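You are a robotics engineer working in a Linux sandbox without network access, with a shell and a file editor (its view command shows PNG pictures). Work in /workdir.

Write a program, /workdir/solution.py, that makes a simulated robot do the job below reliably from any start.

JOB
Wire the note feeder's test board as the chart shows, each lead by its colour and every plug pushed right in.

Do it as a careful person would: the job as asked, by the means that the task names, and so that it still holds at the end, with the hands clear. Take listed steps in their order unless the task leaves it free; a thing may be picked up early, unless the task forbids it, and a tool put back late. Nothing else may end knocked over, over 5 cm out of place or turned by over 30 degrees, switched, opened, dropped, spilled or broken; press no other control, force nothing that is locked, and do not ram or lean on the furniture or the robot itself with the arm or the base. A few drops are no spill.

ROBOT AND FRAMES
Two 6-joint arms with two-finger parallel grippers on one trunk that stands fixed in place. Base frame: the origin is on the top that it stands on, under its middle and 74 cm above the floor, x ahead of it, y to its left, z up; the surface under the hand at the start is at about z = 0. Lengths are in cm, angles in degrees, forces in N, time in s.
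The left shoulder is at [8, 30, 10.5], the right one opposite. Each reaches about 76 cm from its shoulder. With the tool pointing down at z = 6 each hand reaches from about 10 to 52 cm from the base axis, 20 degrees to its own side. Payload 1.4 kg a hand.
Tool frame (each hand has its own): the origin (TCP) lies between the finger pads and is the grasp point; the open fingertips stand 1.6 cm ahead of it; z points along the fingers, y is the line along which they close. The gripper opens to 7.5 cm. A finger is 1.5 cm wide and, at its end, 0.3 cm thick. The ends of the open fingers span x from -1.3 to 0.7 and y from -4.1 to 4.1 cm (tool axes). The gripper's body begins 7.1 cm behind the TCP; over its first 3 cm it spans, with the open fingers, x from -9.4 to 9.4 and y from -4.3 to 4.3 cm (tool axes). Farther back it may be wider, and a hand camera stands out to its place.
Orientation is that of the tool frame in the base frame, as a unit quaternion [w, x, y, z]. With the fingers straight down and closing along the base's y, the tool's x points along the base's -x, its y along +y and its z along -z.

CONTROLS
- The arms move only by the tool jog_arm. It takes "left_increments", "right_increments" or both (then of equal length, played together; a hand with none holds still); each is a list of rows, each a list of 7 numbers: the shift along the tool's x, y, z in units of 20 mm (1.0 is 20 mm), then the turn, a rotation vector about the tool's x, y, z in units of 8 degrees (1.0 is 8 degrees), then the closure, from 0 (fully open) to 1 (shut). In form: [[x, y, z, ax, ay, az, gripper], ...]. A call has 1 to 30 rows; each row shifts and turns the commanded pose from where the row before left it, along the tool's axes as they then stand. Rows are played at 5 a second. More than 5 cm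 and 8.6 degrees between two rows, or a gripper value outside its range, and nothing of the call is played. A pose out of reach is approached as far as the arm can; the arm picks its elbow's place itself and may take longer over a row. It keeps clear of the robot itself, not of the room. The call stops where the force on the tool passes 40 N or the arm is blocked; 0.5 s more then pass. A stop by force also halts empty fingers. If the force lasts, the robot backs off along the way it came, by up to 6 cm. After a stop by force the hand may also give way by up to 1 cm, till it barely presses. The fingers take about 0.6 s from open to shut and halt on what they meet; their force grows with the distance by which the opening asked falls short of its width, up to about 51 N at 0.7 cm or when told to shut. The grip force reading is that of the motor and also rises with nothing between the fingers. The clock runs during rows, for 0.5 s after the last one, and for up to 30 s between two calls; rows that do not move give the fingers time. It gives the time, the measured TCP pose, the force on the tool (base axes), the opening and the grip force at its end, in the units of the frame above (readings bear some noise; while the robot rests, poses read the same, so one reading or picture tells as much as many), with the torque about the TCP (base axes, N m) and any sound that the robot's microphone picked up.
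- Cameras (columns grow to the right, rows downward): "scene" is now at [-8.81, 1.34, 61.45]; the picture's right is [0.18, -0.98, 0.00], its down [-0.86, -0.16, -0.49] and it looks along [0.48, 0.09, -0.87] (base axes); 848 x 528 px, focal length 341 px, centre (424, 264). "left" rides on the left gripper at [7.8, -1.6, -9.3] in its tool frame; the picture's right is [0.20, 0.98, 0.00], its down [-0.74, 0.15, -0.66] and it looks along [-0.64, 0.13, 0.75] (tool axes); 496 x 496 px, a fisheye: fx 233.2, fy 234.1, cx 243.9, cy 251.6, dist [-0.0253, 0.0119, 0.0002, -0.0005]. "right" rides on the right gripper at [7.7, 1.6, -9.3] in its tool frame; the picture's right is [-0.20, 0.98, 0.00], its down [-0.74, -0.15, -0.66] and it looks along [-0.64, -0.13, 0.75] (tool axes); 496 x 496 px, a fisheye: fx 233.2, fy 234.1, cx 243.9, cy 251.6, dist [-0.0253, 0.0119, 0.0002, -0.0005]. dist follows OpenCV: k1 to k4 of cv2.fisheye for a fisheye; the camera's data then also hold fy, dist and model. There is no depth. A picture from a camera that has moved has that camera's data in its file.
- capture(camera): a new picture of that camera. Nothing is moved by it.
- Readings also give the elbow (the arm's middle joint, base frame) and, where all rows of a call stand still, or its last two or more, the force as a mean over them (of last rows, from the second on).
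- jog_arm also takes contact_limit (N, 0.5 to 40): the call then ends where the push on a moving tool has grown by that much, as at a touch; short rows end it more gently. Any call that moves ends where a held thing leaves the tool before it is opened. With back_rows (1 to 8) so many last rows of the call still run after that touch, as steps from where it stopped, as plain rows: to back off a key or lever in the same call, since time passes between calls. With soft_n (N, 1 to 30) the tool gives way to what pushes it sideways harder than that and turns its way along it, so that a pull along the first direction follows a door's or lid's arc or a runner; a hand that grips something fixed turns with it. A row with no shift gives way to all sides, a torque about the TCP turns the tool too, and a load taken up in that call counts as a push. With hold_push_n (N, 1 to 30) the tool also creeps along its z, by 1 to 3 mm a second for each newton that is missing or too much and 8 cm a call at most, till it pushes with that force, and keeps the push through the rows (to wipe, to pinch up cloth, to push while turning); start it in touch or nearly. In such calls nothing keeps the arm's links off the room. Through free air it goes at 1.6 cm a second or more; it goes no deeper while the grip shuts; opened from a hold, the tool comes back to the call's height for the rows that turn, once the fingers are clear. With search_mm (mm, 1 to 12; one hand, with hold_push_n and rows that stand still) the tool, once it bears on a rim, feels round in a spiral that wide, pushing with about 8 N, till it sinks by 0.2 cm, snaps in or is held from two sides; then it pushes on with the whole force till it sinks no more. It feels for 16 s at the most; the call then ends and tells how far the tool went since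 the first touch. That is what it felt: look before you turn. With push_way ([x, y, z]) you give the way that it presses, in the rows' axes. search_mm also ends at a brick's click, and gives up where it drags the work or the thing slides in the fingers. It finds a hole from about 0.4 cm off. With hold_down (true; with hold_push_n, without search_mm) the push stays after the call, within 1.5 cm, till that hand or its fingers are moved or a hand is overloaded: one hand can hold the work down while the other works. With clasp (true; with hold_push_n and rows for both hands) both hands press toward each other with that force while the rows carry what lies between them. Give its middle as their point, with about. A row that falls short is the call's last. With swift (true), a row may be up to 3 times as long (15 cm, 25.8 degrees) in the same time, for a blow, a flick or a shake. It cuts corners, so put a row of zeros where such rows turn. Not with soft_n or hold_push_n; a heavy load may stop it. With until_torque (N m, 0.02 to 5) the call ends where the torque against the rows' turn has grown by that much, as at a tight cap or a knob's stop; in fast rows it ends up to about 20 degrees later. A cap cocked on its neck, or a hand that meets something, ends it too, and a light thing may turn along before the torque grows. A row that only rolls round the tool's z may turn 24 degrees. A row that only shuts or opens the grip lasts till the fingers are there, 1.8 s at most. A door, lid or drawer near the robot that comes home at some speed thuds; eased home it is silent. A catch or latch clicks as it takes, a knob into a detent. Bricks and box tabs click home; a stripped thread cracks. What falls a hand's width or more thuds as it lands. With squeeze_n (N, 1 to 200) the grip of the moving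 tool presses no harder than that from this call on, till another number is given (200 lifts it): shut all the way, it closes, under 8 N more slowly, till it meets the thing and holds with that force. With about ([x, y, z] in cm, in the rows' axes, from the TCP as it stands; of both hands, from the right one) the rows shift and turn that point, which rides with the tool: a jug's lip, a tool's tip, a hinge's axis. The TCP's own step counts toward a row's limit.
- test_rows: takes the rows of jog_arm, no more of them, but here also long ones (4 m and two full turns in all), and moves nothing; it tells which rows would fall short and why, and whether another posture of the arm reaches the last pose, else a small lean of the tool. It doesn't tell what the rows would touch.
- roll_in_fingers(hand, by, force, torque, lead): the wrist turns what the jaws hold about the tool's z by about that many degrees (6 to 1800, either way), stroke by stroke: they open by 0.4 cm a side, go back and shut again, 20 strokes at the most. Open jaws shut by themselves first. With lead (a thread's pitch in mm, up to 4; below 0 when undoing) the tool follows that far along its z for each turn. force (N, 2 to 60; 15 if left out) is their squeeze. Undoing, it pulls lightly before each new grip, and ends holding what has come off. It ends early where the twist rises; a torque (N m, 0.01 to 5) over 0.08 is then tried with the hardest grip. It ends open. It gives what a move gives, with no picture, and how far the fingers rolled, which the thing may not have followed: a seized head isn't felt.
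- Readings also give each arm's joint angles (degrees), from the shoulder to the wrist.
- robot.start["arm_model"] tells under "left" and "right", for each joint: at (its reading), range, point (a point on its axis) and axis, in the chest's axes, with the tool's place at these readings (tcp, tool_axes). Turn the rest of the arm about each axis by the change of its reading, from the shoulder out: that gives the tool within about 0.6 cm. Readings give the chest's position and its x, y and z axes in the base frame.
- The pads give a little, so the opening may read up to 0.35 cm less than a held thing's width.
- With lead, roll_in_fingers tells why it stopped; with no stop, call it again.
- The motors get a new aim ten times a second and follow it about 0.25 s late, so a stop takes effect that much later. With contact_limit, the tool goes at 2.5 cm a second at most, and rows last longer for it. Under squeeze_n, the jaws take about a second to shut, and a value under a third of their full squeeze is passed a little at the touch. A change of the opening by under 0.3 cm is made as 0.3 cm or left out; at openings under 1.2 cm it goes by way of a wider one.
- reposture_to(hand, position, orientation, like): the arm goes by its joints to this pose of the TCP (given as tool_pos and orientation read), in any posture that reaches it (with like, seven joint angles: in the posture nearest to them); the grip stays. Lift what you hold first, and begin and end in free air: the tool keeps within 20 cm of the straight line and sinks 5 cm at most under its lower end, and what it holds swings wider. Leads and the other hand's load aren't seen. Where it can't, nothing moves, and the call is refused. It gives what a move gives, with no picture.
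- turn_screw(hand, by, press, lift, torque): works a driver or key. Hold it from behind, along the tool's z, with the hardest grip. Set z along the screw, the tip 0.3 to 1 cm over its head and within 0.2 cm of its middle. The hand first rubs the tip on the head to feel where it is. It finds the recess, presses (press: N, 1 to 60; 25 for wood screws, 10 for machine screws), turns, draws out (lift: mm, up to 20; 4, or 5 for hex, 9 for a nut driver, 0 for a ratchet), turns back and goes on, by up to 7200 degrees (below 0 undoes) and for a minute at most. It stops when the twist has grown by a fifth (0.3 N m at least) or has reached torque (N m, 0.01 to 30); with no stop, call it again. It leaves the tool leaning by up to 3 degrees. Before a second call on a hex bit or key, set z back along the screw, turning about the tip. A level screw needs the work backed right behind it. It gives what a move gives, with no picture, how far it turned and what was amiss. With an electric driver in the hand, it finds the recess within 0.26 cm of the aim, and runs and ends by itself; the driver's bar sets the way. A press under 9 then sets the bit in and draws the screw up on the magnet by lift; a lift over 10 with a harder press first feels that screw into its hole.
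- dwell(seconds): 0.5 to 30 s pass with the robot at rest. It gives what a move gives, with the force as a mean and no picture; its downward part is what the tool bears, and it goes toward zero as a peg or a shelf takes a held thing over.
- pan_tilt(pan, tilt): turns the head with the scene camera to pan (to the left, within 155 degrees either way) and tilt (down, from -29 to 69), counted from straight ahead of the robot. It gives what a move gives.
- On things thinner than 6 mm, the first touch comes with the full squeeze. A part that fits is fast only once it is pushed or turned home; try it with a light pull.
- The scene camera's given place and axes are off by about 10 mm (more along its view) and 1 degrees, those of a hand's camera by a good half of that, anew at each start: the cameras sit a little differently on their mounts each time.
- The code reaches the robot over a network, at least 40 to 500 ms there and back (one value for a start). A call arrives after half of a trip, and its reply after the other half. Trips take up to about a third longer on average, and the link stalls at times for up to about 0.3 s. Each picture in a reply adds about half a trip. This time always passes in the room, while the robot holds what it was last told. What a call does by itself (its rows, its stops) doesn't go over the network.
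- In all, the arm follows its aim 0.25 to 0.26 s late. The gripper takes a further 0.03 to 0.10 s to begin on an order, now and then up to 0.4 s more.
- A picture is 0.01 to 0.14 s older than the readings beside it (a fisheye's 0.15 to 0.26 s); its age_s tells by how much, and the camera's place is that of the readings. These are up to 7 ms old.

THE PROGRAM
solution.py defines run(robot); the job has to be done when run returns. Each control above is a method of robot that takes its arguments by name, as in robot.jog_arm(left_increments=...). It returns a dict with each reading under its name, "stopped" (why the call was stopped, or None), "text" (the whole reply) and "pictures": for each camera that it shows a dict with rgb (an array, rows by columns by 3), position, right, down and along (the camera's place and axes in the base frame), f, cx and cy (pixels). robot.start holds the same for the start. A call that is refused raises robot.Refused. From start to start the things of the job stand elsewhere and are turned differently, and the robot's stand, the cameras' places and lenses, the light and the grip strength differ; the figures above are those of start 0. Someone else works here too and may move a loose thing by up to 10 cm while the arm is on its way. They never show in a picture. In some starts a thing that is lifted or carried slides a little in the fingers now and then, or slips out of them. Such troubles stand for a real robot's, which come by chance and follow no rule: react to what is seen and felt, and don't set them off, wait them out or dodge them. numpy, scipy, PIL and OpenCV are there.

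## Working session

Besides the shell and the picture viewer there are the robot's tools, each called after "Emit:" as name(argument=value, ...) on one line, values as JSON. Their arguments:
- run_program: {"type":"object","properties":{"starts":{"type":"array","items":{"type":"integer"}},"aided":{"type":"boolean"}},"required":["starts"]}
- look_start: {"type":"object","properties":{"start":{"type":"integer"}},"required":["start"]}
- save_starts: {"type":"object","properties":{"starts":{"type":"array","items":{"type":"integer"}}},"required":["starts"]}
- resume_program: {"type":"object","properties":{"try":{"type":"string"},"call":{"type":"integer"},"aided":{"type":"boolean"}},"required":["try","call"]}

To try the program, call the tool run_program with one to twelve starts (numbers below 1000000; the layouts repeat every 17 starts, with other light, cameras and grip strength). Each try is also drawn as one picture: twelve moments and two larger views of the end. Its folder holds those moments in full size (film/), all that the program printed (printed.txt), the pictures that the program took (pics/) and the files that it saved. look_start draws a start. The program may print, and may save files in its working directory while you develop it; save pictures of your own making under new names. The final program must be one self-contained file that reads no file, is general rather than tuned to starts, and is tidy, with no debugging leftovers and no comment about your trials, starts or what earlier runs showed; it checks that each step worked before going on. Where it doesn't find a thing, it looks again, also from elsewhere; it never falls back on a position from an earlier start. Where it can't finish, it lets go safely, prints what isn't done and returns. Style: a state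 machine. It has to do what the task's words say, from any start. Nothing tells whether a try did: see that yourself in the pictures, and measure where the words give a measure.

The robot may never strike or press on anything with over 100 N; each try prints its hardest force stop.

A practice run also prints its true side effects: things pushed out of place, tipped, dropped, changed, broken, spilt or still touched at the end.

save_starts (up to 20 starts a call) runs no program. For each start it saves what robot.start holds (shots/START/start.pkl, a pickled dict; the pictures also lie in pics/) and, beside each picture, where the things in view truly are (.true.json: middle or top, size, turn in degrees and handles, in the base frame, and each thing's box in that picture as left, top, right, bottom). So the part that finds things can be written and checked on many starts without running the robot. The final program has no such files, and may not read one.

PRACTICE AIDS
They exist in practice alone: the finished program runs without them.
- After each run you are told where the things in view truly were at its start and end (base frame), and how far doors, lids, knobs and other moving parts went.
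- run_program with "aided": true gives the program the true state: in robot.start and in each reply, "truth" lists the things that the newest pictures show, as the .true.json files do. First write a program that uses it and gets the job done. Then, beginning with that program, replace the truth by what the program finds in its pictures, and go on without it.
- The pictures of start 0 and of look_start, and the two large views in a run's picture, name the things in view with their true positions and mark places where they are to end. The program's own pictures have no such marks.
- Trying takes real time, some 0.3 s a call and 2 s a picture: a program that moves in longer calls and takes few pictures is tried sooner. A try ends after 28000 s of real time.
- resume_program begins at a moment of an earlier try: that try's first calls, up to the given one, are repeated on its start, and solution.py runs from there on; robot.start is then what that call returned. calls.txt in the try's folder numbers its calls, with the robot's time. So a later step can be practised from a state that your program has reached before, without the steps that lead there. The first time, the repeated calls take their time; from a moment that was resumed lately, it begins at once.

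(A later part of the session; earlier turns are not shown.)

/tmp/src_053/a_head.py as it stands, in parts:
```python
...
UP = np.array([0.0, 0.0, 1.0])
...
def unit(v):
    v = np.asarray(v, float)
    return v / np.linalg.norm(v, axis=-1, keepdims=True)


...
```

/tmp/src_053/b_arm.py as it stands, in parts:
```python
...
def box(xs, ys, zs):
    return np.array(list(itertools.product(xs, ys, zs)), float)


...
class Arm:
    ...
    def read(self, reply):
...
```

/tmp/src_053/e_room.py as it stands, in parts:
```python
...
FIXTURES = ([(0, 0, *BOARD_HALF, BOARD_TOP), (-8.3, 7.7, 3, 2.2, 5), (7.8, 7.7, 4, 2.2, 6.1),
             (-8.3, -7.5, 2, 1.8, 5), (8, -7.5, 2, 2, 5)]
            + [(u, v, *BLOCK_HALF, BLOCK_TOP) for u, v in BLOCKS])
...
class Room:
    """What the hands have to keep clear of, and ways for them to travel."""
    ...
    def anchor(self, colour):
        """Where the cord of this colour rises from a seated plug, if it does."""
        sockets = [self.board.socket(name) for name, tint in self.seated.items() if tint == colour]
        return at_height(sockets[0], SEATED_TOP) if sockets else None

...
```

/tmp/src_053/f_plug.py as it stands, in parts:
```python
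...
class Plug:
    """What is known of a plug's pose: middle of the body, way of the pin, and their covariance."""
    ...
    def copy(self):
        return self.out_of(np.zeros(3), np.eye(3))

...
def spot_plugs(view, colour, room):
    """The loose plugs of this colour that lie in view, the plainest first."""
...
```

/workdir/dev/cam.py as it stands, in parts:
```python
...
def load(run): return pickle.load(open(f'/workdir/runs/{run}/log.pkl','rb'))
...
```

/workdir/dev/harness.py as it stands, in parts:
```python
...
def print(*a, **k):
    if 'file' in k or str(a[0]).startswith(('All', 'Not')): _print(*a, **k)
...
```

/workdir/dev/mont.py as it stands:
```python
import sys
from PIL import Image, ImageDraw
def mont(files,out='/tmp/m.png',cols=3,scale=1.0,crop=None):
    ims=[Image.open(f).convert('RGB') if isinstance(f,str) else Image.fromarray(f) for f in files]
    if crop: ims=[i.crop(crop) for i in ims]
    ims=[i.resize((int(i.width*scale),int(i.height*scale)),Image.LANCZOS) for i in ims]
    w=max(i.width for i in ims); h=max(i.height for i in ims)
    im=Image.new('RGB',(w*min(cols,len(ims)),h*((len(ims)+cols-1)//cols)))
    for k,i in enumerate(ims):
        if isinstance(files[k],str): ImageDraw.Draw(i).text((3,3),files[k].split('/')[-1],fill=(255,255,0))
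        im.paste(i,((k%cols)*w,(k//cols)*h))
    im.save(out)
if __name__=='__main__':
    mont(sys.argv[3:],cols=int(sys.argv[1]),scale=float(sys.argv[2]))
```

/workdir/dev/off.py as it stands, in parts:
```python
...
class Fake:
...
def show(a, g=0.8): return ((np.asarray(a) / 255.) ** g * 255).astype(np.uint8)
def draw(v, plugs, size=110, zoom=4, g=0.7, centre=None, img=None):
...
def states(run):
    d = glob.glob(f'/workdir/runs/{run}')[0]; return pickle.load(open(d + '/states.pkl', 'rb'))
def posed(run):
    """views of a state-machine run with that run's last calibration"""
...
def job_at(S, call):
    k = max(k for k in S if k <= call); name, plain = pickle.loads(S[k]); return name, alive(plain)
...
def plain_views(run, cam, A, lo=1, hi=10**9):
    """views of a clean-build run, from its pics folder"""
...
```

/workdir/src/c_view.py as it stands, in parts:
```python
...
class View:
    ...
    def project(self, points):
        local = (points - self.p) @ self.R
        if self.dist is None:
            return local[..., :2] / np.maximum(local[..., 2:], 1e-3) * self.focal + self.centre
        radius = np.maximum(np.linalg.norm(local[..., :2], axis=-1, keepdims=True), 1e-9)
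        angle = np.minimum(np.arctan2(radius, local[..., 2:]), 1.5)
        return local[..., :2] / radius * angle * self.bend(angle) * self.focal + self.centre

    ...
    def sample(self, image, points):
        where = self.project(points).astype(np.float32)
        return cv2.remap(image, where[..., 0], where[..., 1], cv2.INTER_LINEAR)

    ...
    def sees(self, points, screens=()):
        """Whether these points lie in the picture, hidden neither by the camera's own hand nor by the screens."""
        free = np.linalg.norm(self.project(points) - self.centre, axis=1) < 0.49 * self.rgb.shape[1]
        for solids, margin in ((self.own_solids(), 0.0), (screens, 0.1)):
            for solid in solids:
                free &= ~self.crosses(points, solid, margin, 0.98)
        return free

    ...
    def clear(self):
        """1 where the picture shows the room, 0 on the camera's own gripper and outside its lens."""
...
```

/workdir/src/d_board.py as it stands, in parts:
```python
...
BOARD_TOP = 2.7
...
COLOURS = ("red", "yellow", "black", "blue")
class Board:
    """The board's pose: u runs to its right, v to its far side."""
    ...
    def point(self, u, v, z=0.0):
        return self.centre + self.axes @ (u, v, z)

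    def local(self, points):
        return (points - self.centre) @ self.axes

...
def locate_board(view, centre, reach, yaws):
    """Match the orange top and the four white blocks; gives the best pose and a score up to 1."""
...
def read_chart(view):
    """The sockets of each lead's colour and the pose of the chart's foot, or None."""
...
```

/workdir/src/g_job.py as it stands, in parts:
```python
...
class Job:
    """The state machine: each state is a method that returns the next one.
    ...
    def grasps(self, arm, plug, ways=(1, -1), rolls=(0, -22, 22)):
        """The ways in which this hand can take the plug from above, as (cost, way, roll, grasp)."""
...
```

```bash
cd /workdir; cat dev/harness.py; ls runs/053_start522; grep -n -A14 "STATE regrasp" runs/053_start522/notes.txt | sed -n 1,50p | cut -c1-220
```

```text
# ---- development harness
import pickle, time as _time, base64, zlib, traceback
class Logged:
    def __init__(s, robot):
        s._r = robot; s.start = robot.start; s.Refused = robot.Refused; s.log = []; s.n = 0; s.clock = 0; s.truth = []; s.keep('start', {}, robot.start)
    def keep(s, name, kw, r):
        s.last = r; s.clock = r.get('time', s.clock)
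        for p in r.get('pictures', {}).values(): p['tag'] = s.n
        if r.get('pictures'): s.truth = r.get('truth', [])
        r = dict(r)
        if r.get('stopped'): note('!! stopped', r['stopped'])
        if any('reach' in k for k in r): note('!! reach', [k for k in r if 'reach' in k])
        if 'pictures' in r: r['pictures'] = {c: {k: v for k, v in p.items() if k != 'rgb'} for c, p in r['pictures'].items()}
        s.log.append((name, kw, r))
    def __getattr__(s, name):
        if name.startswith('__'): raise AttributeError(name)
        def call(**kw):
            r = getattr(s._r, name)(**kw); s.n += 1; s.keep(name, kw, r)
            return r
        return call
    def save(s): pickle.dump(s.log, open('log.pkl', 'wb')); pickle.dump(_fits, open('fits.pkl', 'wb')); pickle.dump(_states, open('states.pkl', 'wb'))
def truth(r, name): return [t for t in r.get('truth', []) if name in t['name']]
_notes = open('notes.txt', 'w'); _fits = []; _states = {}; _tb = {}
def note(*a):
    with np.printoptions(suppress=True, precision=2, linewidth=200): print(*[round(float(x), 2) if isinstance(x, (float, np.floating)) else x for x in a], file=_notes, flush=True)
def keep_fit(view, belief, fit, screens, colour, seen):
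    _fits.append((view.tag, colour, view.p, view.R, belief.centre, belief.axis, belief.doubt.copy(), fit.centre, fit.axis, list(screens), seen))
def _true_board(job):
    for t in job.robot.truth:
        if 'board' in t['name']: _tb['b'] = Board(*t['centre'][:2], t['yaw'])
    if 'b' not in _tb:
        for t in truth(job.robot.start, 'board'): _tb['b'] = Board(*t['centre'][:2], t['yaw'])
    return _tb.get('b')
def true_plug(job, plug):
    """belief minus truth, in the board's axes"""
    T = [np.array(t['centre']) for t in job.robot.truth if t['name'] == job.colour + ' plug']; B = _true_board(job)
    if not T or B is None: return None
    return min((job.room.board.local(plug.at(0.15)) - B.local(t) for t in T), key=np.linalg.norm)
def true_tip(job):
    T = [t for t in job.robot.truth if t['name'] == job.colour + ' plug']; B = _true_board(job)
    if not T or B is None: return None
    t = min(T, key=lambda t: math.dist(t['centre'], B.socket(job.socket)))
    return B.local(np.array(t['centre'])) - (*SOCKETS[job.socket], 7.2), t.get('tilt')
def _plain(x):
    if isinstance(x, Logged): return ('$robot',)
    if hasattr(x, '__self__') and isinstance(x.__self__, Job): return ('$method', x.__name__)
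    if isinstance(x, (Arm, Chain, Board, Room, Plug, Job)): return ('$' + type(x).__name__, {k: _plain(v) for k, v in vars(x).items() if k != 'survey'})
    if isinstance(x, dict): return {k: _plain(v) for k, v in x.items()}
    if isinstance(x, (list, tuple)): return type(x)(_plain(v) for v in x)
    return x
def _alive(x, robot):
    if isinstance(x, tuple) and x and isinstance(x[0], str) and x[0].startswith('$'):
        if x[0] == '$robot': return robot
        if x[0] == '$method': return x
        o = object.__new__(globals()[x[0][1:]]); vars(o).update({k: _alive(v, robot) for k, v in x[1].items()}); return o
    if isinstance(x, dict): return {k: _alive(v, robot) for k, v in x.items()}
    if isinstance(x, (list, tuple)): return type(x)(_alive(v, robot) for v in x)
    return x
class _Enough(Exception): pass
LIMIT = 99; RESUME = None
def checkpoint(job, state):
    _states[job.robot.n] = pickle.dumps((state.__name__, _plain(job)))
    if job.room and len(job.home) >= LIMIT: raise _Enough
def run(robot):
    r = Logged(robot)
    try:
        if RESUME:
            name, plain = pickle.loads(zlib.decompress(base64.b64decode(RESUME[min(RESUME, key=lambda t: abs(t - robot.start['time']))]))); job = _alive(plain, r); job.survey = getattr(job, name)
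            if getattr(job, 'again', None): job.again = getattr(job, job.again[1])
            for k, v in DEFAULTS.items(): vars(job).setdefault(k, v)
            for a in (job.left, job.right): vars(a).setdefault('aim_known', True)
            job.room.arms = (job.left, job.right)
            if MORE: globals()['LIMIT'] = len(job.home) + MORE
        else: job = Job(r)
        job.run()
    except _Enough: pass
    except Exception: note(traceback.format_exc()); raise
    finally: r.save()
DEFAULTS = {}; MORE = 0
def keep_cand(*a): pass
_print = print
def print(*a, **k):
    if 'file' in k or str(a[0]).startswith(('All', 'Not')): _print(*a, **k)
ONLY = None
def restrict(job):
    if ONLY:
        for c in job.todo[:job.todo.index(ONLY[0])]:
            for n in job.wiring[c]: job.room.seated[n] = c
        job.todo = [c for c in job.todo if c in ONLY]
calls.txt
film
film.png
fits.pkl
log.pkl
notes.txt
pics
printed.txt
solution.py
states.pkl
93:STATE regrasp black None call 100 t 200.9
94-    observe 104 black [0.79 0.77 0.71] 34 [ 0.16  0.11 -0.25] [-2.46  0.8  -1.07]
95-    belief left [32.58  0.66 18.29] [-0.28 -0.96 -0.05] truth [-0.08 -0.08 -0.02]
96-    observe 106 black [0.89 0.72 0.67] 32 [ 0.18 -0.04 -0.09] [ 0.01 -0.   -0.05]
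97-    belief left [32.73  0.65 18.23] [-0.28 -0.96 -0.05] truth [-0.09  0.07 -0.08]
98-    observe 108 black [0.89 0.72 0.65] 35 [-0.04 -0.11 -0.04] [ 0.5  -0.15  0.1 ]
99-    belief left [32.67  0.6  18.24] [-0.28 -0.96 -0.05] truth [-0.04  0.01 -0.06]
100-      settle [-0.12 -0.12 -0.03  0.91  0.06 -0.64] [-0.07 -0.06 -0.05  0.07 -0.08  0.04] [-0.01 -0.03 -0.07]
101-    observe 116 black [0.88 0.44 0.56] 39 [ 0.   -0.04 -0.05] [ 1.   -0.31  0.33]
102-    observe 116 black [0.89 0.43 0.55] 41 [ 0.15 -0.26 -0.34] [-5.72  1.93 -4.71]
103-    load [0.24 0.01 1.1 ] 61.07 0.0 width 1.12 quality 0.25 0.24
104-STATE approach black None call 116 t 220.8
105-  swing [ 41.76 -13.82   0.6 ] [25.31 53.82  0.  ] [-26.92  -8.5    0.  ]
106-  approach 0.11 [  4.53  -2.58 106.94  70.11 120.    83.05]
107-STATE insert black BATTERY - call 123 t 247.8
--
180:STATE regrasp black BATTERY - call 176 t 322.8
181-    observe 180 black [0.62 0.6  0.78] 32 [ 0.11 -0.01 -0.35] [-3.31 -0.52 -1.97]
182-    belief left [30.47 19.1  23.91] [ 0.15 -0.99  0.03] truth [-0.03  0.05  0.02]
183-    observe 182 black [0.96 0.79 0.65] 30 [ 0.13 -0.03  0.03] [-0.5  -0.07  0.35]
184-    belief left [30.55 19.1  23.99] [ 0.15 -0.99  0.03] truth [0.05 0.14 0.09]
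185-      settle [-0.24  0.1   0.31  0.08  0.17 -0.17] [-0.09  0.14 -0.48  0.72  0.04 -0.75] [ 0.02 -0.04 -0.11]
186-    observe 185 black [0.93 0.76 0.56] 32 [ 0.07  0.02 -0.04] [-1.45 -0.27 -1.31]
187-    belief left [30.58 19.13 24.  ] [ 0.15 -0.99  0.03] truth [0.02 0.17 0.  ]
188-      settle [ 0.02  0.33 -0.08  0.44  0.12 -0.53] [-0.07  0.   -0.12 -0.23  0.07  0.02] [-0.08 -0.05 -0.06]
189-      settle [-0.07  0.   -0.12 -0.23  0.07  0.02] [ 0.06 -0.27 -0.06  0.33  0.01  0.41] [ 0.08  0.05 -0.11]
190-      settle [ 0.06 -0.27 -0.06  0.33  0.01  0.41] [ 0.05  0.1  -0.1   0.12  0.01 -0.32] [-0.    0.01  0.01]
191-    observe 195 black [0.95 0.45 0.59] 40 [ 0.06 -0.03 -0.1 ] [2.9  0.55 2.74]
192-    observe 195 black [0.95 0.45 0.59] 40 [ 0.08 -0.04 -0.13] [2.66 0.5  2.56]
193-    load [0.16 0.01 1.15] 64.73 -0.0 width 1.12 quality 0.27 0.27
194-STATE approach black BATTERY - call 195 t 351.2
--
264:STATE regrasp yellow MOTOR - call 255 t 431.9
265-    observe 259 yellow [0.78 0.78 0.72] 32 [-0.02 -0.24 -0.32] [-2.33  0.51 -2.19]
266-    belief left [29.68 -0.13 20.49] [-0.22 -0.98  0.01] truth [-0.08 -0.07 -0.11]
267-    observe 261 yellow [0.87 0.83 0.84] 30 [ 0.07 -0.03  0.05] [ 0.31 -0.07 -0.53]
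268-    belief left [29.74 -0.15 20.55] [-0.23 -0.97 -0.  ] truth [-0.08 -0.01 -0.05]
269-      settle [ 0.01 -0.1  -0.74  0.75  0.17 -0.47] [-0.04 -0.1   0.31  0.05 -0.06  0.23] [ 0.08 -0.06  0.13]
270-    observe 264 yellow [0.9  0.87 0.81] 32 [ 0.   -0.11 -0.03] [-0.67  0.16 -0.56]
271-    belief left [29.71 -0.21 20.58] [-0.23 -0.97  0.  ] truth [-0.01 -0.03 -0.02]
272-    observe 271 yellow [0.88 0.82 0.76] 36 [ 0.01  0.   -0.02] [-2.78  0.64 -2.87]
273-    observe 271 yellow [0.89 0.84 0.71] 40 [ 0.08 -0.18 -0.18] [ 0.93 -0.21  0.73]
274-    load [0.18 0.   1.11] 59.85 0.0 width 1.12 quality 0.63 0.6
275-STATE approach yellow MOTOR - call 271 t 455.2
276-  swing [36.02 -5.    0.65] [25.27 56.16  0.  ] [-29.22  -8.95   0.  ]
277-  approach -29.89 [  1.29 -25.9  125.65  57.88 114.28  46.55]
278-STATE insert yellow SWITCH OUT call 278 t 481.7
--
345:STATE regrasp yellow SWITCH OUT call 330 t 555.8
346-    observe 334 yellow [0.74 0.74 0.69] 32 [ 0.15 -0.05 -0.3 ] [-2.04 -0.27 -0.96]
```

```bash
cd /workdir; cat > dev/t73.py <<'EOF'
import glob,re,numpy as np
rows=[]
for f in sorted(glob.glob('/workdir/runs/0[3-9]*/notes.txt')):
    L=open(f).read().split('\n')
    for i,l in enumerate(L):
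        if l.startswith('STATE regrasp'):
            obs=[]
            for m in L[i+1:]:
                if m.startswith(('STATE','SETBACK')): break
                if m.strip().startswith('observe'):
                    a=[np.array(x.split(),float) for x in re.findall(r'\[([^\]]*)\]',m)]; obs.append(a)
            cl=[m for m in L[max(0,i-6):i] if 'clamped' in m]
            if obs: rows.append((f.split('/')[-2],l.split()[2],l.split('call')[1].split()[0],np.linalg.norm(obs[0][2]),np.linalg.norm(obs[0][1]),min(o[0][1]*o[0][2] for o in obs[:2]),cl[-1].split()[1] if cl else None, m[:60] if m.startswith('SETBACK') else ''))
print(len(rows))
a=np.array([r[3] for r in rows]); print('swing pct',np.percentile(a,[50,90,97,99,100]))
a=np.array([r[5] for r in rows]); print('quality pct',np.percentile(a,[0,1,3,10,50]))
for r in sorted(rows,key=lambda r:-r[3])[:14]: print(r)
print()
for r in sorted(rows,key=lambda r:r[5])[:10]: print(r)
EOF
python3 dev/t73.py; sed -n 1,130p src/b_arm.py | grep -n "GRIP\|FINGER\|def gripper\|def hand" 
```

```text
483
swing pct [1.66742316 2.71401816 3.11084643 3.61349691 4.85462666]
quality pct [0.2135   0.312574 0.34744  0.40816  0.5183  ]
('053_start524', 'black', '177', np.float64(4.8546266591778195), np.float64(0.24879710609249459), np.float64(0.40700000000000003), '0.19', '')
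('036_start208', 'blue', '816', np.float64(3.933878493293864), np.float64(0.46754678910243835), np.float64(0.5427000000000001), '0.19', '')
('053_start522', 'black', '176', np.float64(3.886823896190822), np.float64(0.36701498607005134), np.float64(0.46799999999999997), '0.2', '')
('031_start7', 'black', '1090', np.float64(3.8260946146168417), np.float64(0.48466483264210536), np.float64(0.5148), '0.21', '')
('034_start10', 'black', '179', np.float64(3.6645463566449803), np.float64(0.5386093203798092), np.float64(0.3311), '0.2', '')
('044_start502', 'black', '96', np.float64(3.6022909377228265), np.float64(0.49829710013203965), np.float64(0.4582), '0.2', '')
('036_start205', 'yellow', '371', np.float64(3.340793318958837), np.float64(0.41340053217188777), np.float64(0.4446), '0.23', '')
('053_start527', 'black', '254', np.float64(3.3366300364289714), np.float64(0.4130375285612677), np.float64(0.365), '0.21', '')
('036_start212', 'black', '94', np.float64(3.3193071566216945), np.float64(0.4720169488482379), np.float64(0.36579999999999996), '0.2', '')
('053_start522', 'yellow', '255', np.float64(3.2380704130701052), np.float64(0.4004996878900157), np.float64(0.5616), '0.2', '')
('044_start504', 'black', '187', np.float64(3.224437935516824), np.float64(0.3132091952673165), np.float64(0.31679999999999997), '0.2', '')
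('031_start5', 'yellow', '172', np.float64(3.186016321364346), np.float64(0.5591064299397746), np.float64(0.4958), '0.2', '')
('044_start506', 'black', '184', np.float64(3.172790569829657), np.float64(0.3023243291566195), np.float64(0.43069999999999997), '0.2', '')
('044_start500', 'black', '180', np.float64(3.1403980639403026), np.float64(0.3349626844888845), np.float64(0.45560000000000006), '0.2', '')

('036_start208', 'yellow', '448', np.float64(1.5520309275268969), np.float64(1.3669308687713508), np.float64(0.2135), '0.19', '')
('044_start505', 'black', '185', np.float64(2.563201123595259), np.float64(0.33166247903553997), np.float64(0.2701), '0.2', '')
('034_start14', 'black', '182', np.float64(2.3408759044426084), np.float64(0.323882694814033), np.float64(0.292), '0.19', '')
('036_start204', 'black', '179', np.float64(1.7243259552648393), np.float64(0.14966629547095767), np.float64(0.3078), '0.19', '')
('034_start12', 'black', '158', np.float64(1.1493476410555685), np.float64(0.15), np.float64(0.312), '0.19', '')
('036_start204', 'black', '97', np.float64(1.5690124282490563), np.float64(0.17748239349298847), np.float64(0.3127), '0.22', '')
('053_start528', 'yellow', '356', np.float64(2.023585926023405), np.float64(0.23937418407171648), np.float64(0.315), '0.2', '')
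('044_start504', 'black', '187', np.float64(3.224437935516824), np.float64(0.3132091952673165), np.float64(0.31679999999999997), '0.2', '')
('053_start521', 'black', '101', np.float64(1.3494072772888102), np.float64(0.5811196090307055), np.float64(0.3196), '0.2', '')
('053_start528', 'black', '176', np.float64(0.45088801270381984), np.float64(0.24124676163629638), np.float64(0.324), '0.2', '')
13:FINGER_APEX = np.array([0.57, 0.0, 1.55])         # the corner of a tip that its camera sees foremost ...
18:def hand_points(opening):
37:def gripper_solids(opening):
```

```bash
cd /workdir; python3 dev/pc.py 061_start678 319-338 -c 5 -s 2.2 -g 0.8 -k "(170,200,310,360)"; ls runs/061_start678/film
```

```text
319@532l 323@541r 326@544r 334@557l 338@561l
00_0s.png
01_44s.png
02_150s.png
03_240s.png
04_376s.png
05_738s.png
06_916s.png
07_1264s.png
08_1561s.png
09_1928s.png
10_2636s.png
11_2824s.png
```

View /tmp/m.png

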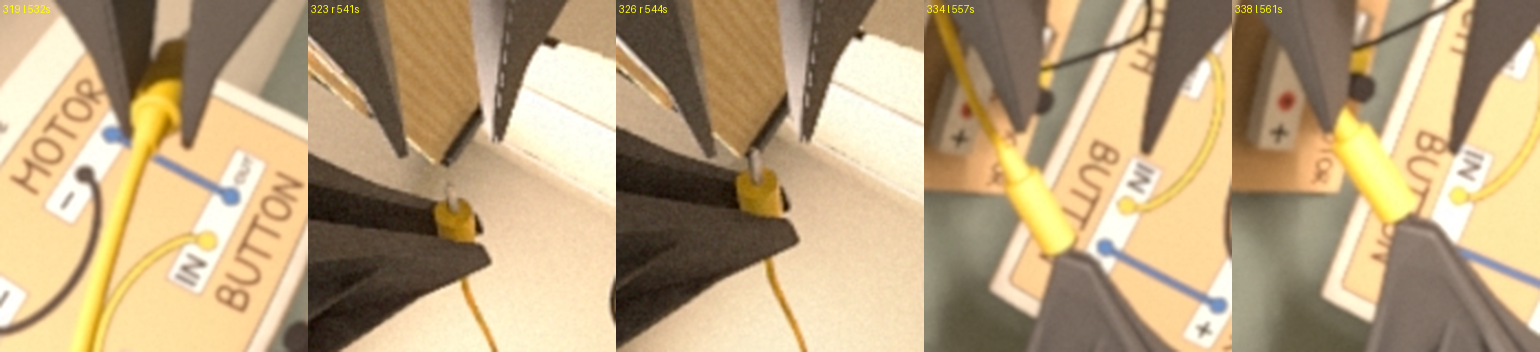

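```bash
cd /workdir; sed -n 1,76p src/a_head.py; cat > dev/t74.py <<'EOF'
exec(open('/workdir/dev/off.py').read())
run='061_start678'
st=pickle.load(open(f'/workdir/shots/678/start.pkl','rb')); rob=Fake(st); job=Job(rob); A={'left':job.left,'right':job.right}
E,b,C=pickle.load(open(f'/tmp/cal2_{run}.pkl','rb')); B=Board(*b)
for h in A: A[h].errors=E[h]; A[h].cast=C[h]
sv=plain_views(run,'scene',{},1,30)[-1]
job.wiring,foot=read_chart(sv)
B0,_=locate_board(sv,np.array([32.0,15,0]),45,range(-180,0,3)); foot.centre+=B.centre-B0.centre
job.room=room=Room(B,foot,(job.left,job.right))
for n in job.wiring['black']: room.seated[n]='black'
room.seated['SWITCH OUT']='yellow'; room.leash=room.anchor('yellow')
print(B.centre,B.yaw)
A['left'].width=2.8
ims=[]
for v in plain_views(run,'left',A,400,500):
    P=spot_plugs(v,'yellow',room)
    t=B.point(4.5,-7.5,3.3)
    print(v.call, v.sees(t[None])[0], round(math.dist(v.p,t)), [(B.local(p.centre).round(1).tolist(), (p.axis@B.axes).round(2).tolist(), round(p.quality,2), len(list(job.grasps(job.left,p))), len(list(job.grasps(job.right,p)))) for p in P])
    if v.sees(t[None])[0]: ims.append(draw(v,P or [Plug(t,UP)],centre=t,g=1.0,size=100,zoom=3))
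mont(ims[:15],cols=5,out='/tmp/m.png')
EOF
python3 dev/t74.py
```

```text
"""Wire the note feeder's test board as its chart shows.

The left hand picks each plug up from above.  The right hand then holds it by the pin while the
left hand takes it again from behind, and the left hand pushes it into its socket.  Both hand
cameras are first calibrated on the board's sockets.

Lengths are in cm and forces in N.  Angles are in degrees, joint vectors in radians.  World poses
are those of the base frame, with the table top at z = 0.
"""
import contextlib
import functools
import itertools
import math

import cv2
import numpy as np
from scipy import ndimage
from scipy.optimize import least_squares
from scipy.spatial import ConvexHull, cKDTree
from scipy.spatial.transform import Rotation

UP = np.array([0.0, 0.0, 1.0])
RANDOM = np.random.default_rng(0)


class Setback(Exception):
    """A step did not work; the message says what was seen or felt."""


# ---------------------------------------------------------------------------------- geometry

def unit(v):
    v = np.asarray(v, float)
    return v / np.linalg.norm(v, axis=-1, keepdims=True)


def cosd(angle):
    return math.cos(math.radians(angle))


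def sind(angle):
    return math.sin(math.radians(angle))


def heading(yaw, rise=0.0):
    """Unit vector with this compass angle and this rise over the level."""
    return np.array([cosd(yaw) * cosd(rise), sind(yaw) * cosd(rise), sind(rise)])


def yaw_of(v):
    return math.degrees(math.atan2(v[1], v[0]))


def turn(rotvec):
    return cv2.Rodrigues(np.asarray(rotvec, float))[0]


def rotvec(R):
    return Rotation.from_matrix(R).as_rotvec()


def frame(z, x):
    """Axes with this z, and x as near to the given one as can be."""
    z = unit(z)
    x = unit(x - np.dot(x, z) * z)
    return np.column_stack([x, np.cross(z, x), z])


def at_height(point, z):
    return np.array([point[0], point[1], z])


def ramp(value, low, high):
    return np.clip((value - low) / (high - low), 0.0, 1.0)


[32.77 32.52  0.  ] -81.20356019309293
404 False 38 []
406 False 38 []
408 False 46 []
410 False 37 []
412 False 55 []
414 False 46 []
417 True 30 []
419 True 22 []
421 True 37 []
423 False 31 []
430 False 41 []
432 True 38 []
435 False 42 []
437 True 36 []
439 False 51 []
441 False 44 []
443 True 35 []
445 True 25 [([5.7, -7.9, 3.4], [0.84, 0.54, -0.06], np.float64(1.4), 3, 1)]
447 True 28 []
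449 True 33 []
452 True 23 []
459 True 27 []
461 True 27 []
463 True 29 []
465 True 32 []
467 False 31 []
470 False 34 []
472 True 39 []
474 False 46 []
476 False 50 []
478 False 53 []
485 True 33 []
489 True 23 []
492 False 23 []
498 False 24 []
```

View /tmp/m.png

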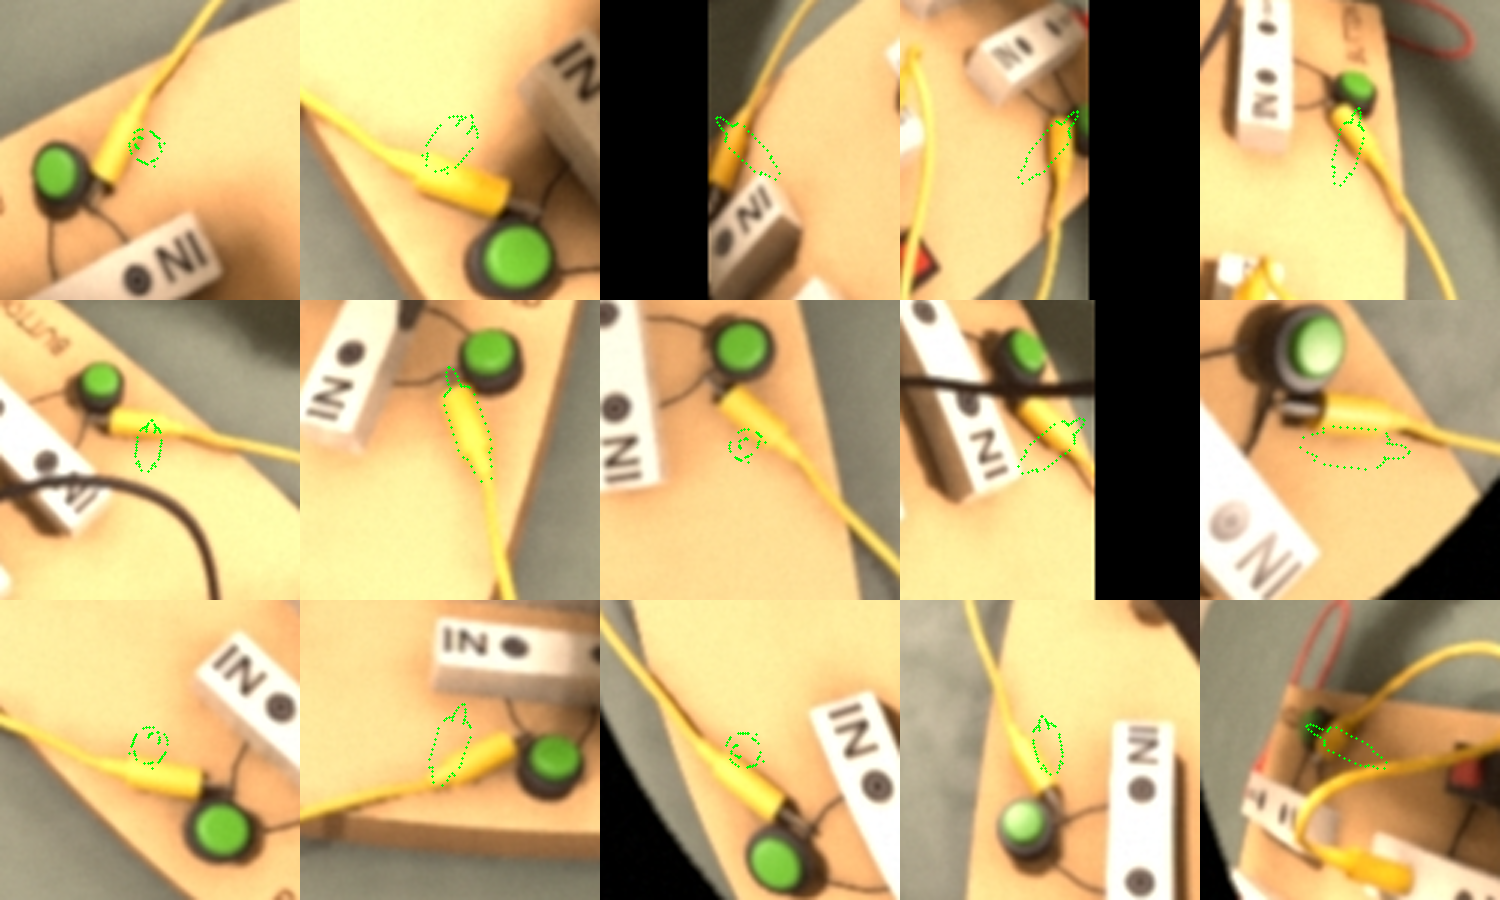

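```bash
cd /workdir; grep -l spot_plugs dev/*.py; ls -t $(grep -l spot_plugs dev/t*.py) | head -4; f=$(ls -t $(grep -l spot_plugs dev/t*.py) | sed -n 2p); echo $f; cat $f; f=$(ls -t $(grep -l spot_plugs dev/t*.py) | sed -n 3p); echo $f; cat $f; ls runs | tr '\n' ' '; df -h /workdir | tail -1
```

```text
dev/t10.py
dev/t11.py
dev/t19.py
dev/t21.py
dev/t36.py
dev/t37.py
dev/t74.py
dev/t74.py
dev/t37.py
dev/t36.py
dev/t21.py
dev/t37.py
"""t37.py out run...: candidate features"""
exec(open('/workdir/dev/off.py').read())
import re
D=[]
def keep_cand(v,c,p,screens):
    pose=np.r_[p.centre,p.axis]; seen=exposed(v,pose,screens); (i,),(o,),(e,)=outline_fit(v,c,pose[None])
    a=unit(np.cross(p.axis,p.centre-v.p)); G=np.array([[p.at(s)+t*a for s in np.arange(-3,3.6,0.1)] for t in np.arange(-1.2,1.21,0.1)])
    d=min([np.linalg.norm(np.cross(p.centre-t,unit(t-v.p))) for t in T]+[9])
    D.append(dict(run=run,call=v.call,c=c,d=d,q=p.quality,cord=0,seen=seen,i=i,o=o,e=e,hue=v.sample(v.hue(c),G),lev=v.sample(v.logs()[0],G),dist=math.dist(p.centre,v.p),pose=pose,im=draw(v,[p],size=80,zoom=2)))
for run in sys.argv[2:]:
    A,V,log,B,TB=posed(run); S=states(run)
    calls=[int(m.group(1)) for m in re.finditer(r'look_over \w+ \[[^\]]*\] (\d+)',open(f'/workdir/runs/{run}/notes.txt').read())]
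    for v in V:
        if v.call not in calls: continue
        _,job=job_at(S,v.call-1); room=job.room; tb=[t for t in v.truth if 'board' in t['name']]
        if tb and math.dist(tb[0]['centre'][:2],TB.centre[:2])>1 or math.dist(room.board.centre,B.centre)>1 and 0: continue
        if math.dist(room.board.centre,TB.centre)>3: continue
        for c in COLOURS:
            if sum(x==c for x in room.seated.values())==2: continue
            T=[room.board.point(*TB.local(np.array(t['centre']))) for t in v.truth if t['name']==c+' plug' and not(5.3<t['centre'][2]<6.5)]
            spot_plugs(v,c,room)
        v.cache.clear()
pickle.dump(D,open(sys.argv[1],'wb')); print(len(D))
dev/t36.py
"""t36.py colours run[:last]...: spot_plugs on every look_over view against truth"""
exec(open('/workdir/dev/off.py').read())
import re
cols=sys.argv[1].split(','); ims=[]; tot={}
for a in sys.argv[2:]:
    run,_,last=a.partition(':'); last=int(last or 9999)
    A,V,log,B,TB=posed(run); S=states(run)
    calls=[int(m.group(1)) for m in re.finditer(r'look_over \w+ \[[^\]]*\] (\d+)',open(f'/workdir/runs/{run}/notes.txt').read())]
    for v in V:
        if v.call not in calls or v.call>last: continue
        _,job=job_at(S,v.call-1); room=job.room; tb=[t for t in v.truth if 'board' in t['name']]
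        if tb and math.dist(tb[0]['centre'][:2],TB.centre[:2])>1: continue
        for c in cols:
            if sum(x==c for x in room.seated.values())==2: continue
            T=[B.point(*TB.local(np.array(t['centre']))) for t in v.truth if t['name']==c+' plug' and t['centre'][2]<5.3]
            P=spot_plugs(v,c,room); k=tot.setdefault(c,[0,0,0]); n=1 if room.anchor(c) is not None else 2
            for t in T:
                hit=[p for p in P if np.linalg.norm(np.cross(p.centre-t,unit(t-v.p)))<0.9]
                if hit: k[0]+=1
                elif unit(t-v.p)[2]<-0.62 and v.sees(t+np.array([[0,0,0],[2,0,0],[-2,0,0],[0,2,0],[0,-2,0]])).all() and np.linalg.norm(t-v.p)<36:
                    k[1]+=1; im=draw(v,[Plug(t,(1,0,0))][:0],size=100,zoom=2,centre=t); cv2.putText(im,f'miss {run[-2:]} {v.call}',(3,14),0,0.5,(255,255,0)); ims.append(im)
            for p in P[:n]:
                if not any(np.linalg.norm(np.cross(p.centre-t,unit(t-v.p)))<0.9 for t in T):
                    k[2]+=1; im=draw(v,[p],size=100,zoom=2); cv2.putText(im,f'false {run[-2:]} {v.call} {c[:3]} {p.quality:.2f}',(3,14),0,0.45,(255,0,255)); ims.append(im)
        v.cache.clear()
print(tot)
if ims: mont(ims[:56],cols=8,scale=1,out='/tmp/m.png')
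002_start2 003_start2 004_start2 005_start2 006_start2 007_start2 008_start2 009_start2 010_start2 011_start2 012_start2 013_start2 014_start2 015_start2 016_start2 017_start2 018_start12 018_start2 018_start5 018_start8 019_start0 019_start12 019_start2 019_start5 019_start7 019_start8 020_start0 020_start2 020_start5 020_start8 021_start0 022_start8 023_start0 024_start8 025_start2 026_start0 026_start2 026_start5 026_start8 028_start0 029_start0 029_start11 029_start13 029_start2 029_start5 029_start8 030_start0 030_start1 030_start11 030_start13 030_start2 030_start8 031_start2 031_start3 031_start4 031_start5 031_start6 031_start7 032_start2 033_start0 034_start10 034_start12 034_start14 034_start15 034_start16 034_start9 035_start12 036_start204 036_start205 036_start206 036_start207 036_start208 036_start209 036_start210 036_start211 036_start212 036_start213 036_start215 036_start217 037_start306 037_start309 037_start310 037_start311 037_start313 037_start315 038_start401 038_start402 038_start403 038_start404 038_start405 038_start406 038_start407 038_start408 038_start409 038_start410 038_start411 038_start412 040_start403 041_start403 042_start403 043_start403 044_start498 044_start499 044_start500 044_start501 044_start502 044_start503 044_start504 044_start505 044_start506 044_start507 044_start508 044_start509 045_start510 045_start511 045_start512 045_start513 045_start514 045_start515 045_start516 045_start517 045_start518 045_start519 045_start520 045_start521 047_start517 048_start513 049_start513 050_start513 051_start517 052_start513 053_start513 053_start517 053_start521 053_start522 053_start523 053_start524 053_start525 053_start526 053_start527 053_start528 053_start529 053_start531 054_start532 054_start533 054_start534 054_start535 054_start536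 054_start537 054_start538 054_start539 054_start540 054_start541 054_start542 054_start543 061_start611 061_start614 061_start615 061_start622 061_start629 061_start633 061_start652 061_start668 061_start672 061_start673 061_start678 061_start681 /dev/vda        252G   12G   70G  15% /
```

```bash
cd /workdir; cat > dev/t75.py <<'EOF'
exec(open('/workdir/dev/t74.py').read().split("ims=[]")[0])
V=[v for v in plain_views(run,'left',A,1,470)]
ims=[]
for name,(u,w,du,dw,top) in zip('bat mot sw btn'.split(),FIXTURES[1:5]):
    t=B.point(u,w,3.5); c=[v for v in V if v.sees(t[None]+box((-2,2),(-2,2),(0,1))).all() and math.dist(v.p,t)<28]
    c=sorted(c,key=lambda v:unit(t-v.p)[2]); c=c[:2]+c[len(c)//2:len(c)//2+1]+c[-2:]
    for v in c:
        z=3; size=100; im=np.rot90(draw(v,[],centre=t,g=0.9,size=size,zoom=z),2).copy(); cc=v.project(t).round()
        P=np.array([B.point(u+a*du,w+b*dw,h) for h in (BOARD_TOP,top) for a,b in ((-1,-1),(1,-1),(1,1),(-1,1))])
        X=((v.project(P)-cc+size//2+.5)*z).astype(int)
        for i in range(4):
            for a,b in ((i,(i+1)%4),(i+4,(i+1)%4+4),(i,i+4)): cv2.line(im,tuple(X[a]),tuple(X[b]),(0,255,255),1)
        ims.append(im)
mont(ims,cols=5,out='/tmp/m.png')
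EOF
python3 dev/t75.py
```

```text
[32.77 32.52  0.  ] -81.20356019309293
```

View /tmp/m.png

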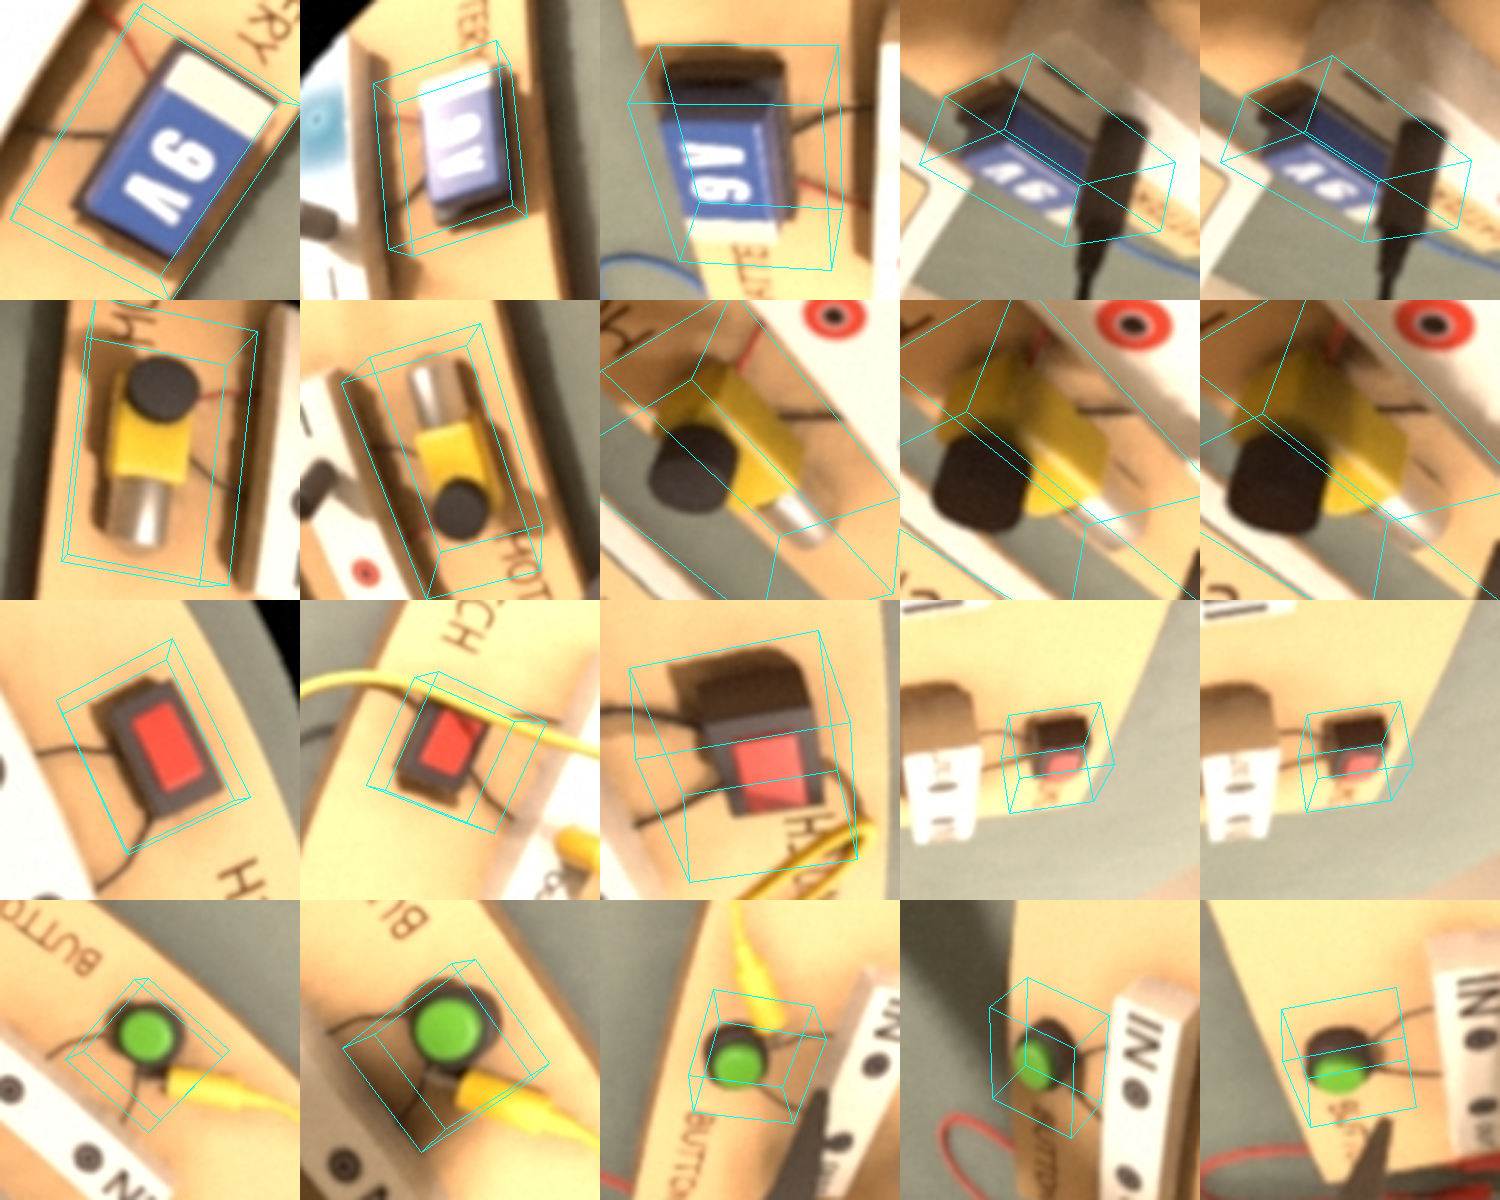

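```bash
cd /workdir; cat > dev/t76.py <<'EOF'
exec(open('/workdir/dev/off.py').read())
Z=(3.0,3.8,4.4,5.0,5.8); parts=[(-9,8),(9,8),(-9,-8),(9,-8)]
acc={(p,z):[] for p in parts for z in Z}
for run in ['053_start522','053_start523','053_start525','053_start526','053_start528']:
    A,V,log,B,TB=posed(run); S=states(run)
    _,job=job_at(S,75); B=job.room.board
    for v in V:
        if v.call>62 or v.cam=='scene': continue
        for p in parts:
            t=B.point(*p,4)
            if math.dist(v.p,t)<30 and v.sees(t+box((-4,4),(-4,4),(0,1))).all():
                for z in Z:
                    tk=np.arange(-4.5,4.5,1/32); tv=np.arange(3,-3,-1/32); u,w=np.meshgrid(tk,tv)
                    G=B.point(*p,z)+np.stack([u,w,0*u],-1)@B.axes.T
                    acc[p,z].append(v.sample(v.rgb,G))
ims=[]
for p in parts:
    for z in Z:
        im=show(np.median(acc[p,z],0),0.7).copy()
        for k in range(-4,5): cv2.line(im,(int((k+4.5)*32),0),(int((k+4.5)*32),192),(0,255,255) if k else (255,0,255),1)
        for k in range(-2,3): cv2.line(im,(0,96-k*32),(288,96-k*32),(0,255,255) if k else (255,0,255),1)
        cv2.putText(im,f'{p} z{z} n{len(acc[p,z])}',(3,14),0,0.45,(0,0,0)); ims.append(im)
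mont(ims,cols=5,out='/tmp/m.png')
EOF
python3 dev/t76.py
```

```text
(no output)
```

View /tmp/m.png

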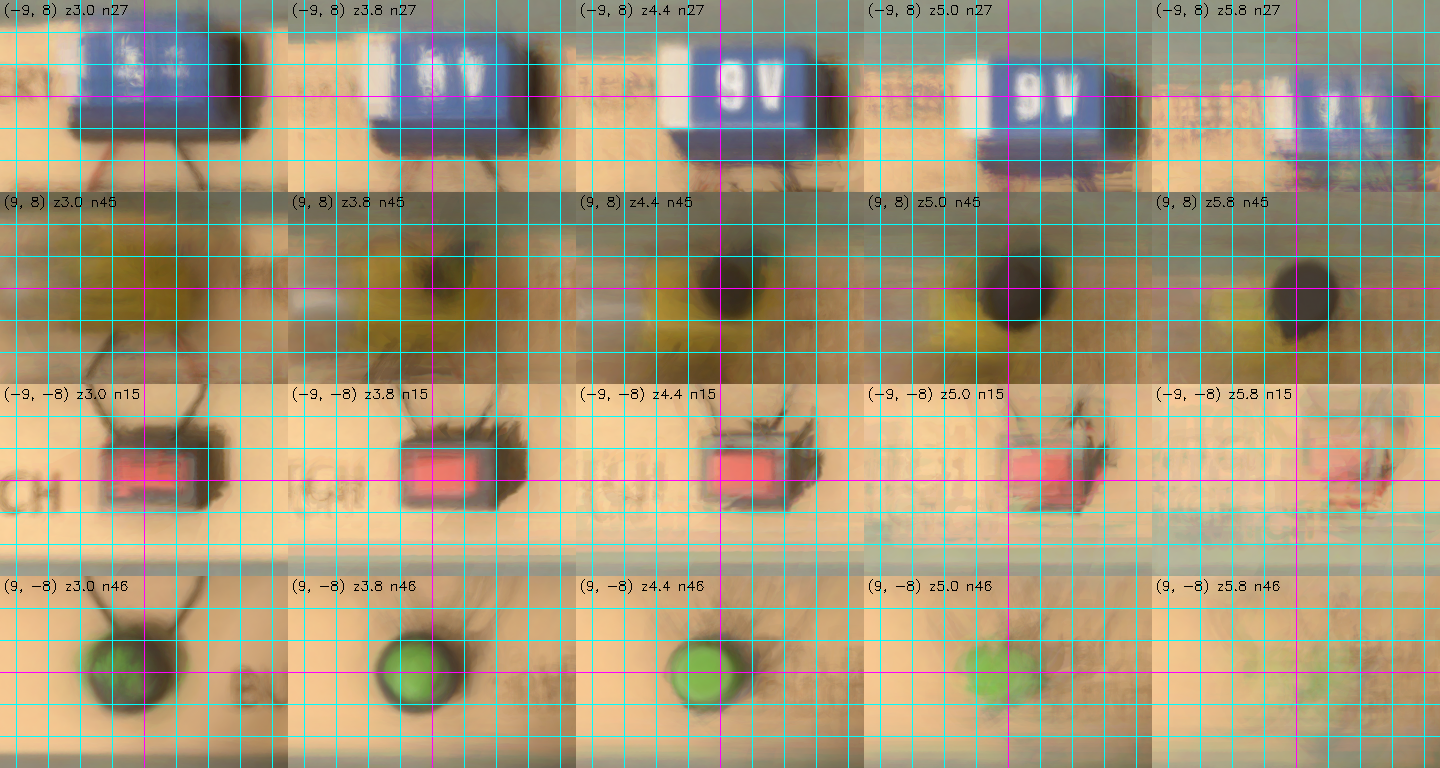

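```bash
cd /workdir; rm -rf /tmp/src_055; cp -r src /tmp/src_055; cat > dev/t77.py <<'EOF'
"""t77.py tag run...: spot_plugs on every look_over view against truth"""
exec(open('/workdir/dev/off.py').read())
import re
tag=sys.argv[1]; out=[]
for run in sys.argv[2:]:
    try: A,V,log,B,TB=posed(run); S=states(run)
    except Exception as e: print('skip',run,repr(e)[:60]); continue
    calls=[int(m.group(1)) for m in re.finditer(r'look_over \w+ \[[^\]]*\] (\d+)',open(f'/workdir/runs/{run}/notes.txt').read())]
    for v in V:
        if v.call not in calls or v.call<=min(S): continue
        _,job=job_at(S,v.call-1); room=job.room; tb=[t for t in v.truth if 'board' in t['name']]
        if tb and math.dist(tb[0]['centre'][:2],TB.centre[:2])>1: continue
        if math.dist(room.board.centre,TB.centre)>3: continue
        v.arm.cast=getattr(job,v.cam).cast; v.cache.clear()
        for c in COLOURS:
            if sum(x==c for x in room.seated.values())==2: continue
            T=[room.board.point(*TB.local(np.array(t['centre']))) for t in v.truth if t['name']==c+' plug' and t['centre'][2]<5.3]
            P=spot_plugs(v,c,room); n=1 if room.anchor(c) is not None else 2
            for t in T:
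                hit=[p for p in P if np.linalg.norm(np.cross(p.centre-t,unit(t-v.p)))<0.9]
                if hit: out.append(('hit',c,run,v.call,hit[0].quality,None))
                elif unit(t-v.p)[2]<-0.62 and v.sees(t+np.array([[0,0,0],[2,0,0],[-2,0,0],[0,2,0],[0,-2,0]])).all() and np.linalg.norm(t-v.p)<36:
                    out.append(('miss',c,run,v.call,0,draw(v,[],size=100,zoom=2,centre=t)))
            for p in P[:n]:
                if not any(np.linalg.norm(np.cross(p.centre-t,unit(t-v.p)))<0.9 for t in T):
                    out.append(('false',c,run,v.call,p.quality,draw(v,[p],size=100,zoom=2)))
        v.cache.clear()
pickle.dump(out,open(f'/tmp/spot_{tag}.pkl','wb'))
from collections import Counter
print(sorted(Counter((o[1],o[0]) for o in out).items()))
EOF
export OMP_NUM_THREADS=1; (time python3 dev/t77.py base_a $(ls runs | grep -E '^(053|038)_')) > /tmp/a.txt 2>&1 & (time python3 dev/t77.py base_b $(ls runs | grep -E '^(044|045)_')) > /tmp/b.txt 2>&1; wait; cat /tmp/a.txt /tmp/b.txt
```

```text
skip 038_start401 FileNotFoundError(2, 'No such file or directory')
skip 038_start402 FileNotFoundError(2, 'No such file or directory')
skip 038_start403 FileNotFoundError(2, 'No such file or directory')
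skip 038_start404 FileNotFoundError(2, 'No such file or directory')
skip 038_start405 FileNotFoundError(2, 'No such file or directory')
skip 038_start406 FileNotFoundError(2, 'No such file or directory')
skip 038_start407 FileNotFoundError(2, 'No such file or directory')
skip 038_start408 FileNotFoundError(2, 'No such file or directory')
skip 038_start409 FileNotFoundError(2, 'No such file or directory')
skip 038_start410 FileNotFoundError(2, 'No such file or directory')
skip 038_start411 FileNotFoundError(2, 'No such file or directory')
skip 038_start412 FileNotFoundError(2, 'No such file or directory')
[(('black', 'hit'), 74), (('black', 'miss'), 2), (('blue', 'false'), 1), (('blue', 'hit'), 246), (('red', 'hit'), 136), (('yellow', 'hit'), 98), (('yellow', 'miss'), 10)]

real	3m36.917s
user	3m32.104s
sys	0m1.708s
skip 045_start510 FileNotFoundError(2, 'No such file or directory')
skip 045_start511 FileNotFoundError(2, 'No such file or directory')
skip 045_start512 FileNotFoundError(2, 'No such file or directory')
skip 045_start513 FileNotFoundError(2, 'No such file or directory')
skip 045_start514 FileNotFoundError(2, 'No such file or directory')
skip 045_start515 FileNotFoundError(2, 'No such file or directory')
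skip 045_start516 FileNotFoundError(2, 'No such file or directory')
skip 045_start517 FileNotFoundError(2, 'No such file or directory')
skip 045_start518 FileNotFoundError(2, 'No such file or directory')
skip 045_start519 FileNotFoundError(2, 'No such file or directory')
skip 045_start520 FileNotFoundError(2, 'No such file or directory')
skip 045_start521 FileNotFoundError(2, 'No such file or directory')
[(('black', 'hit'), 71), (('black', 'miss'), 2), (('blue', 'false'), 1), (('blue', 'hit'), 220), (('blue', 'miss'), 1), (('red', 'false'), 1), (('red', 'hit'), 128), (('yellow', 'false'), 1), (('yellow', 'hit'), 99), (('yellow', 'miss'), 3)]

real	3m27.381s
user	3m20.582s
sys	0m1.656s
```

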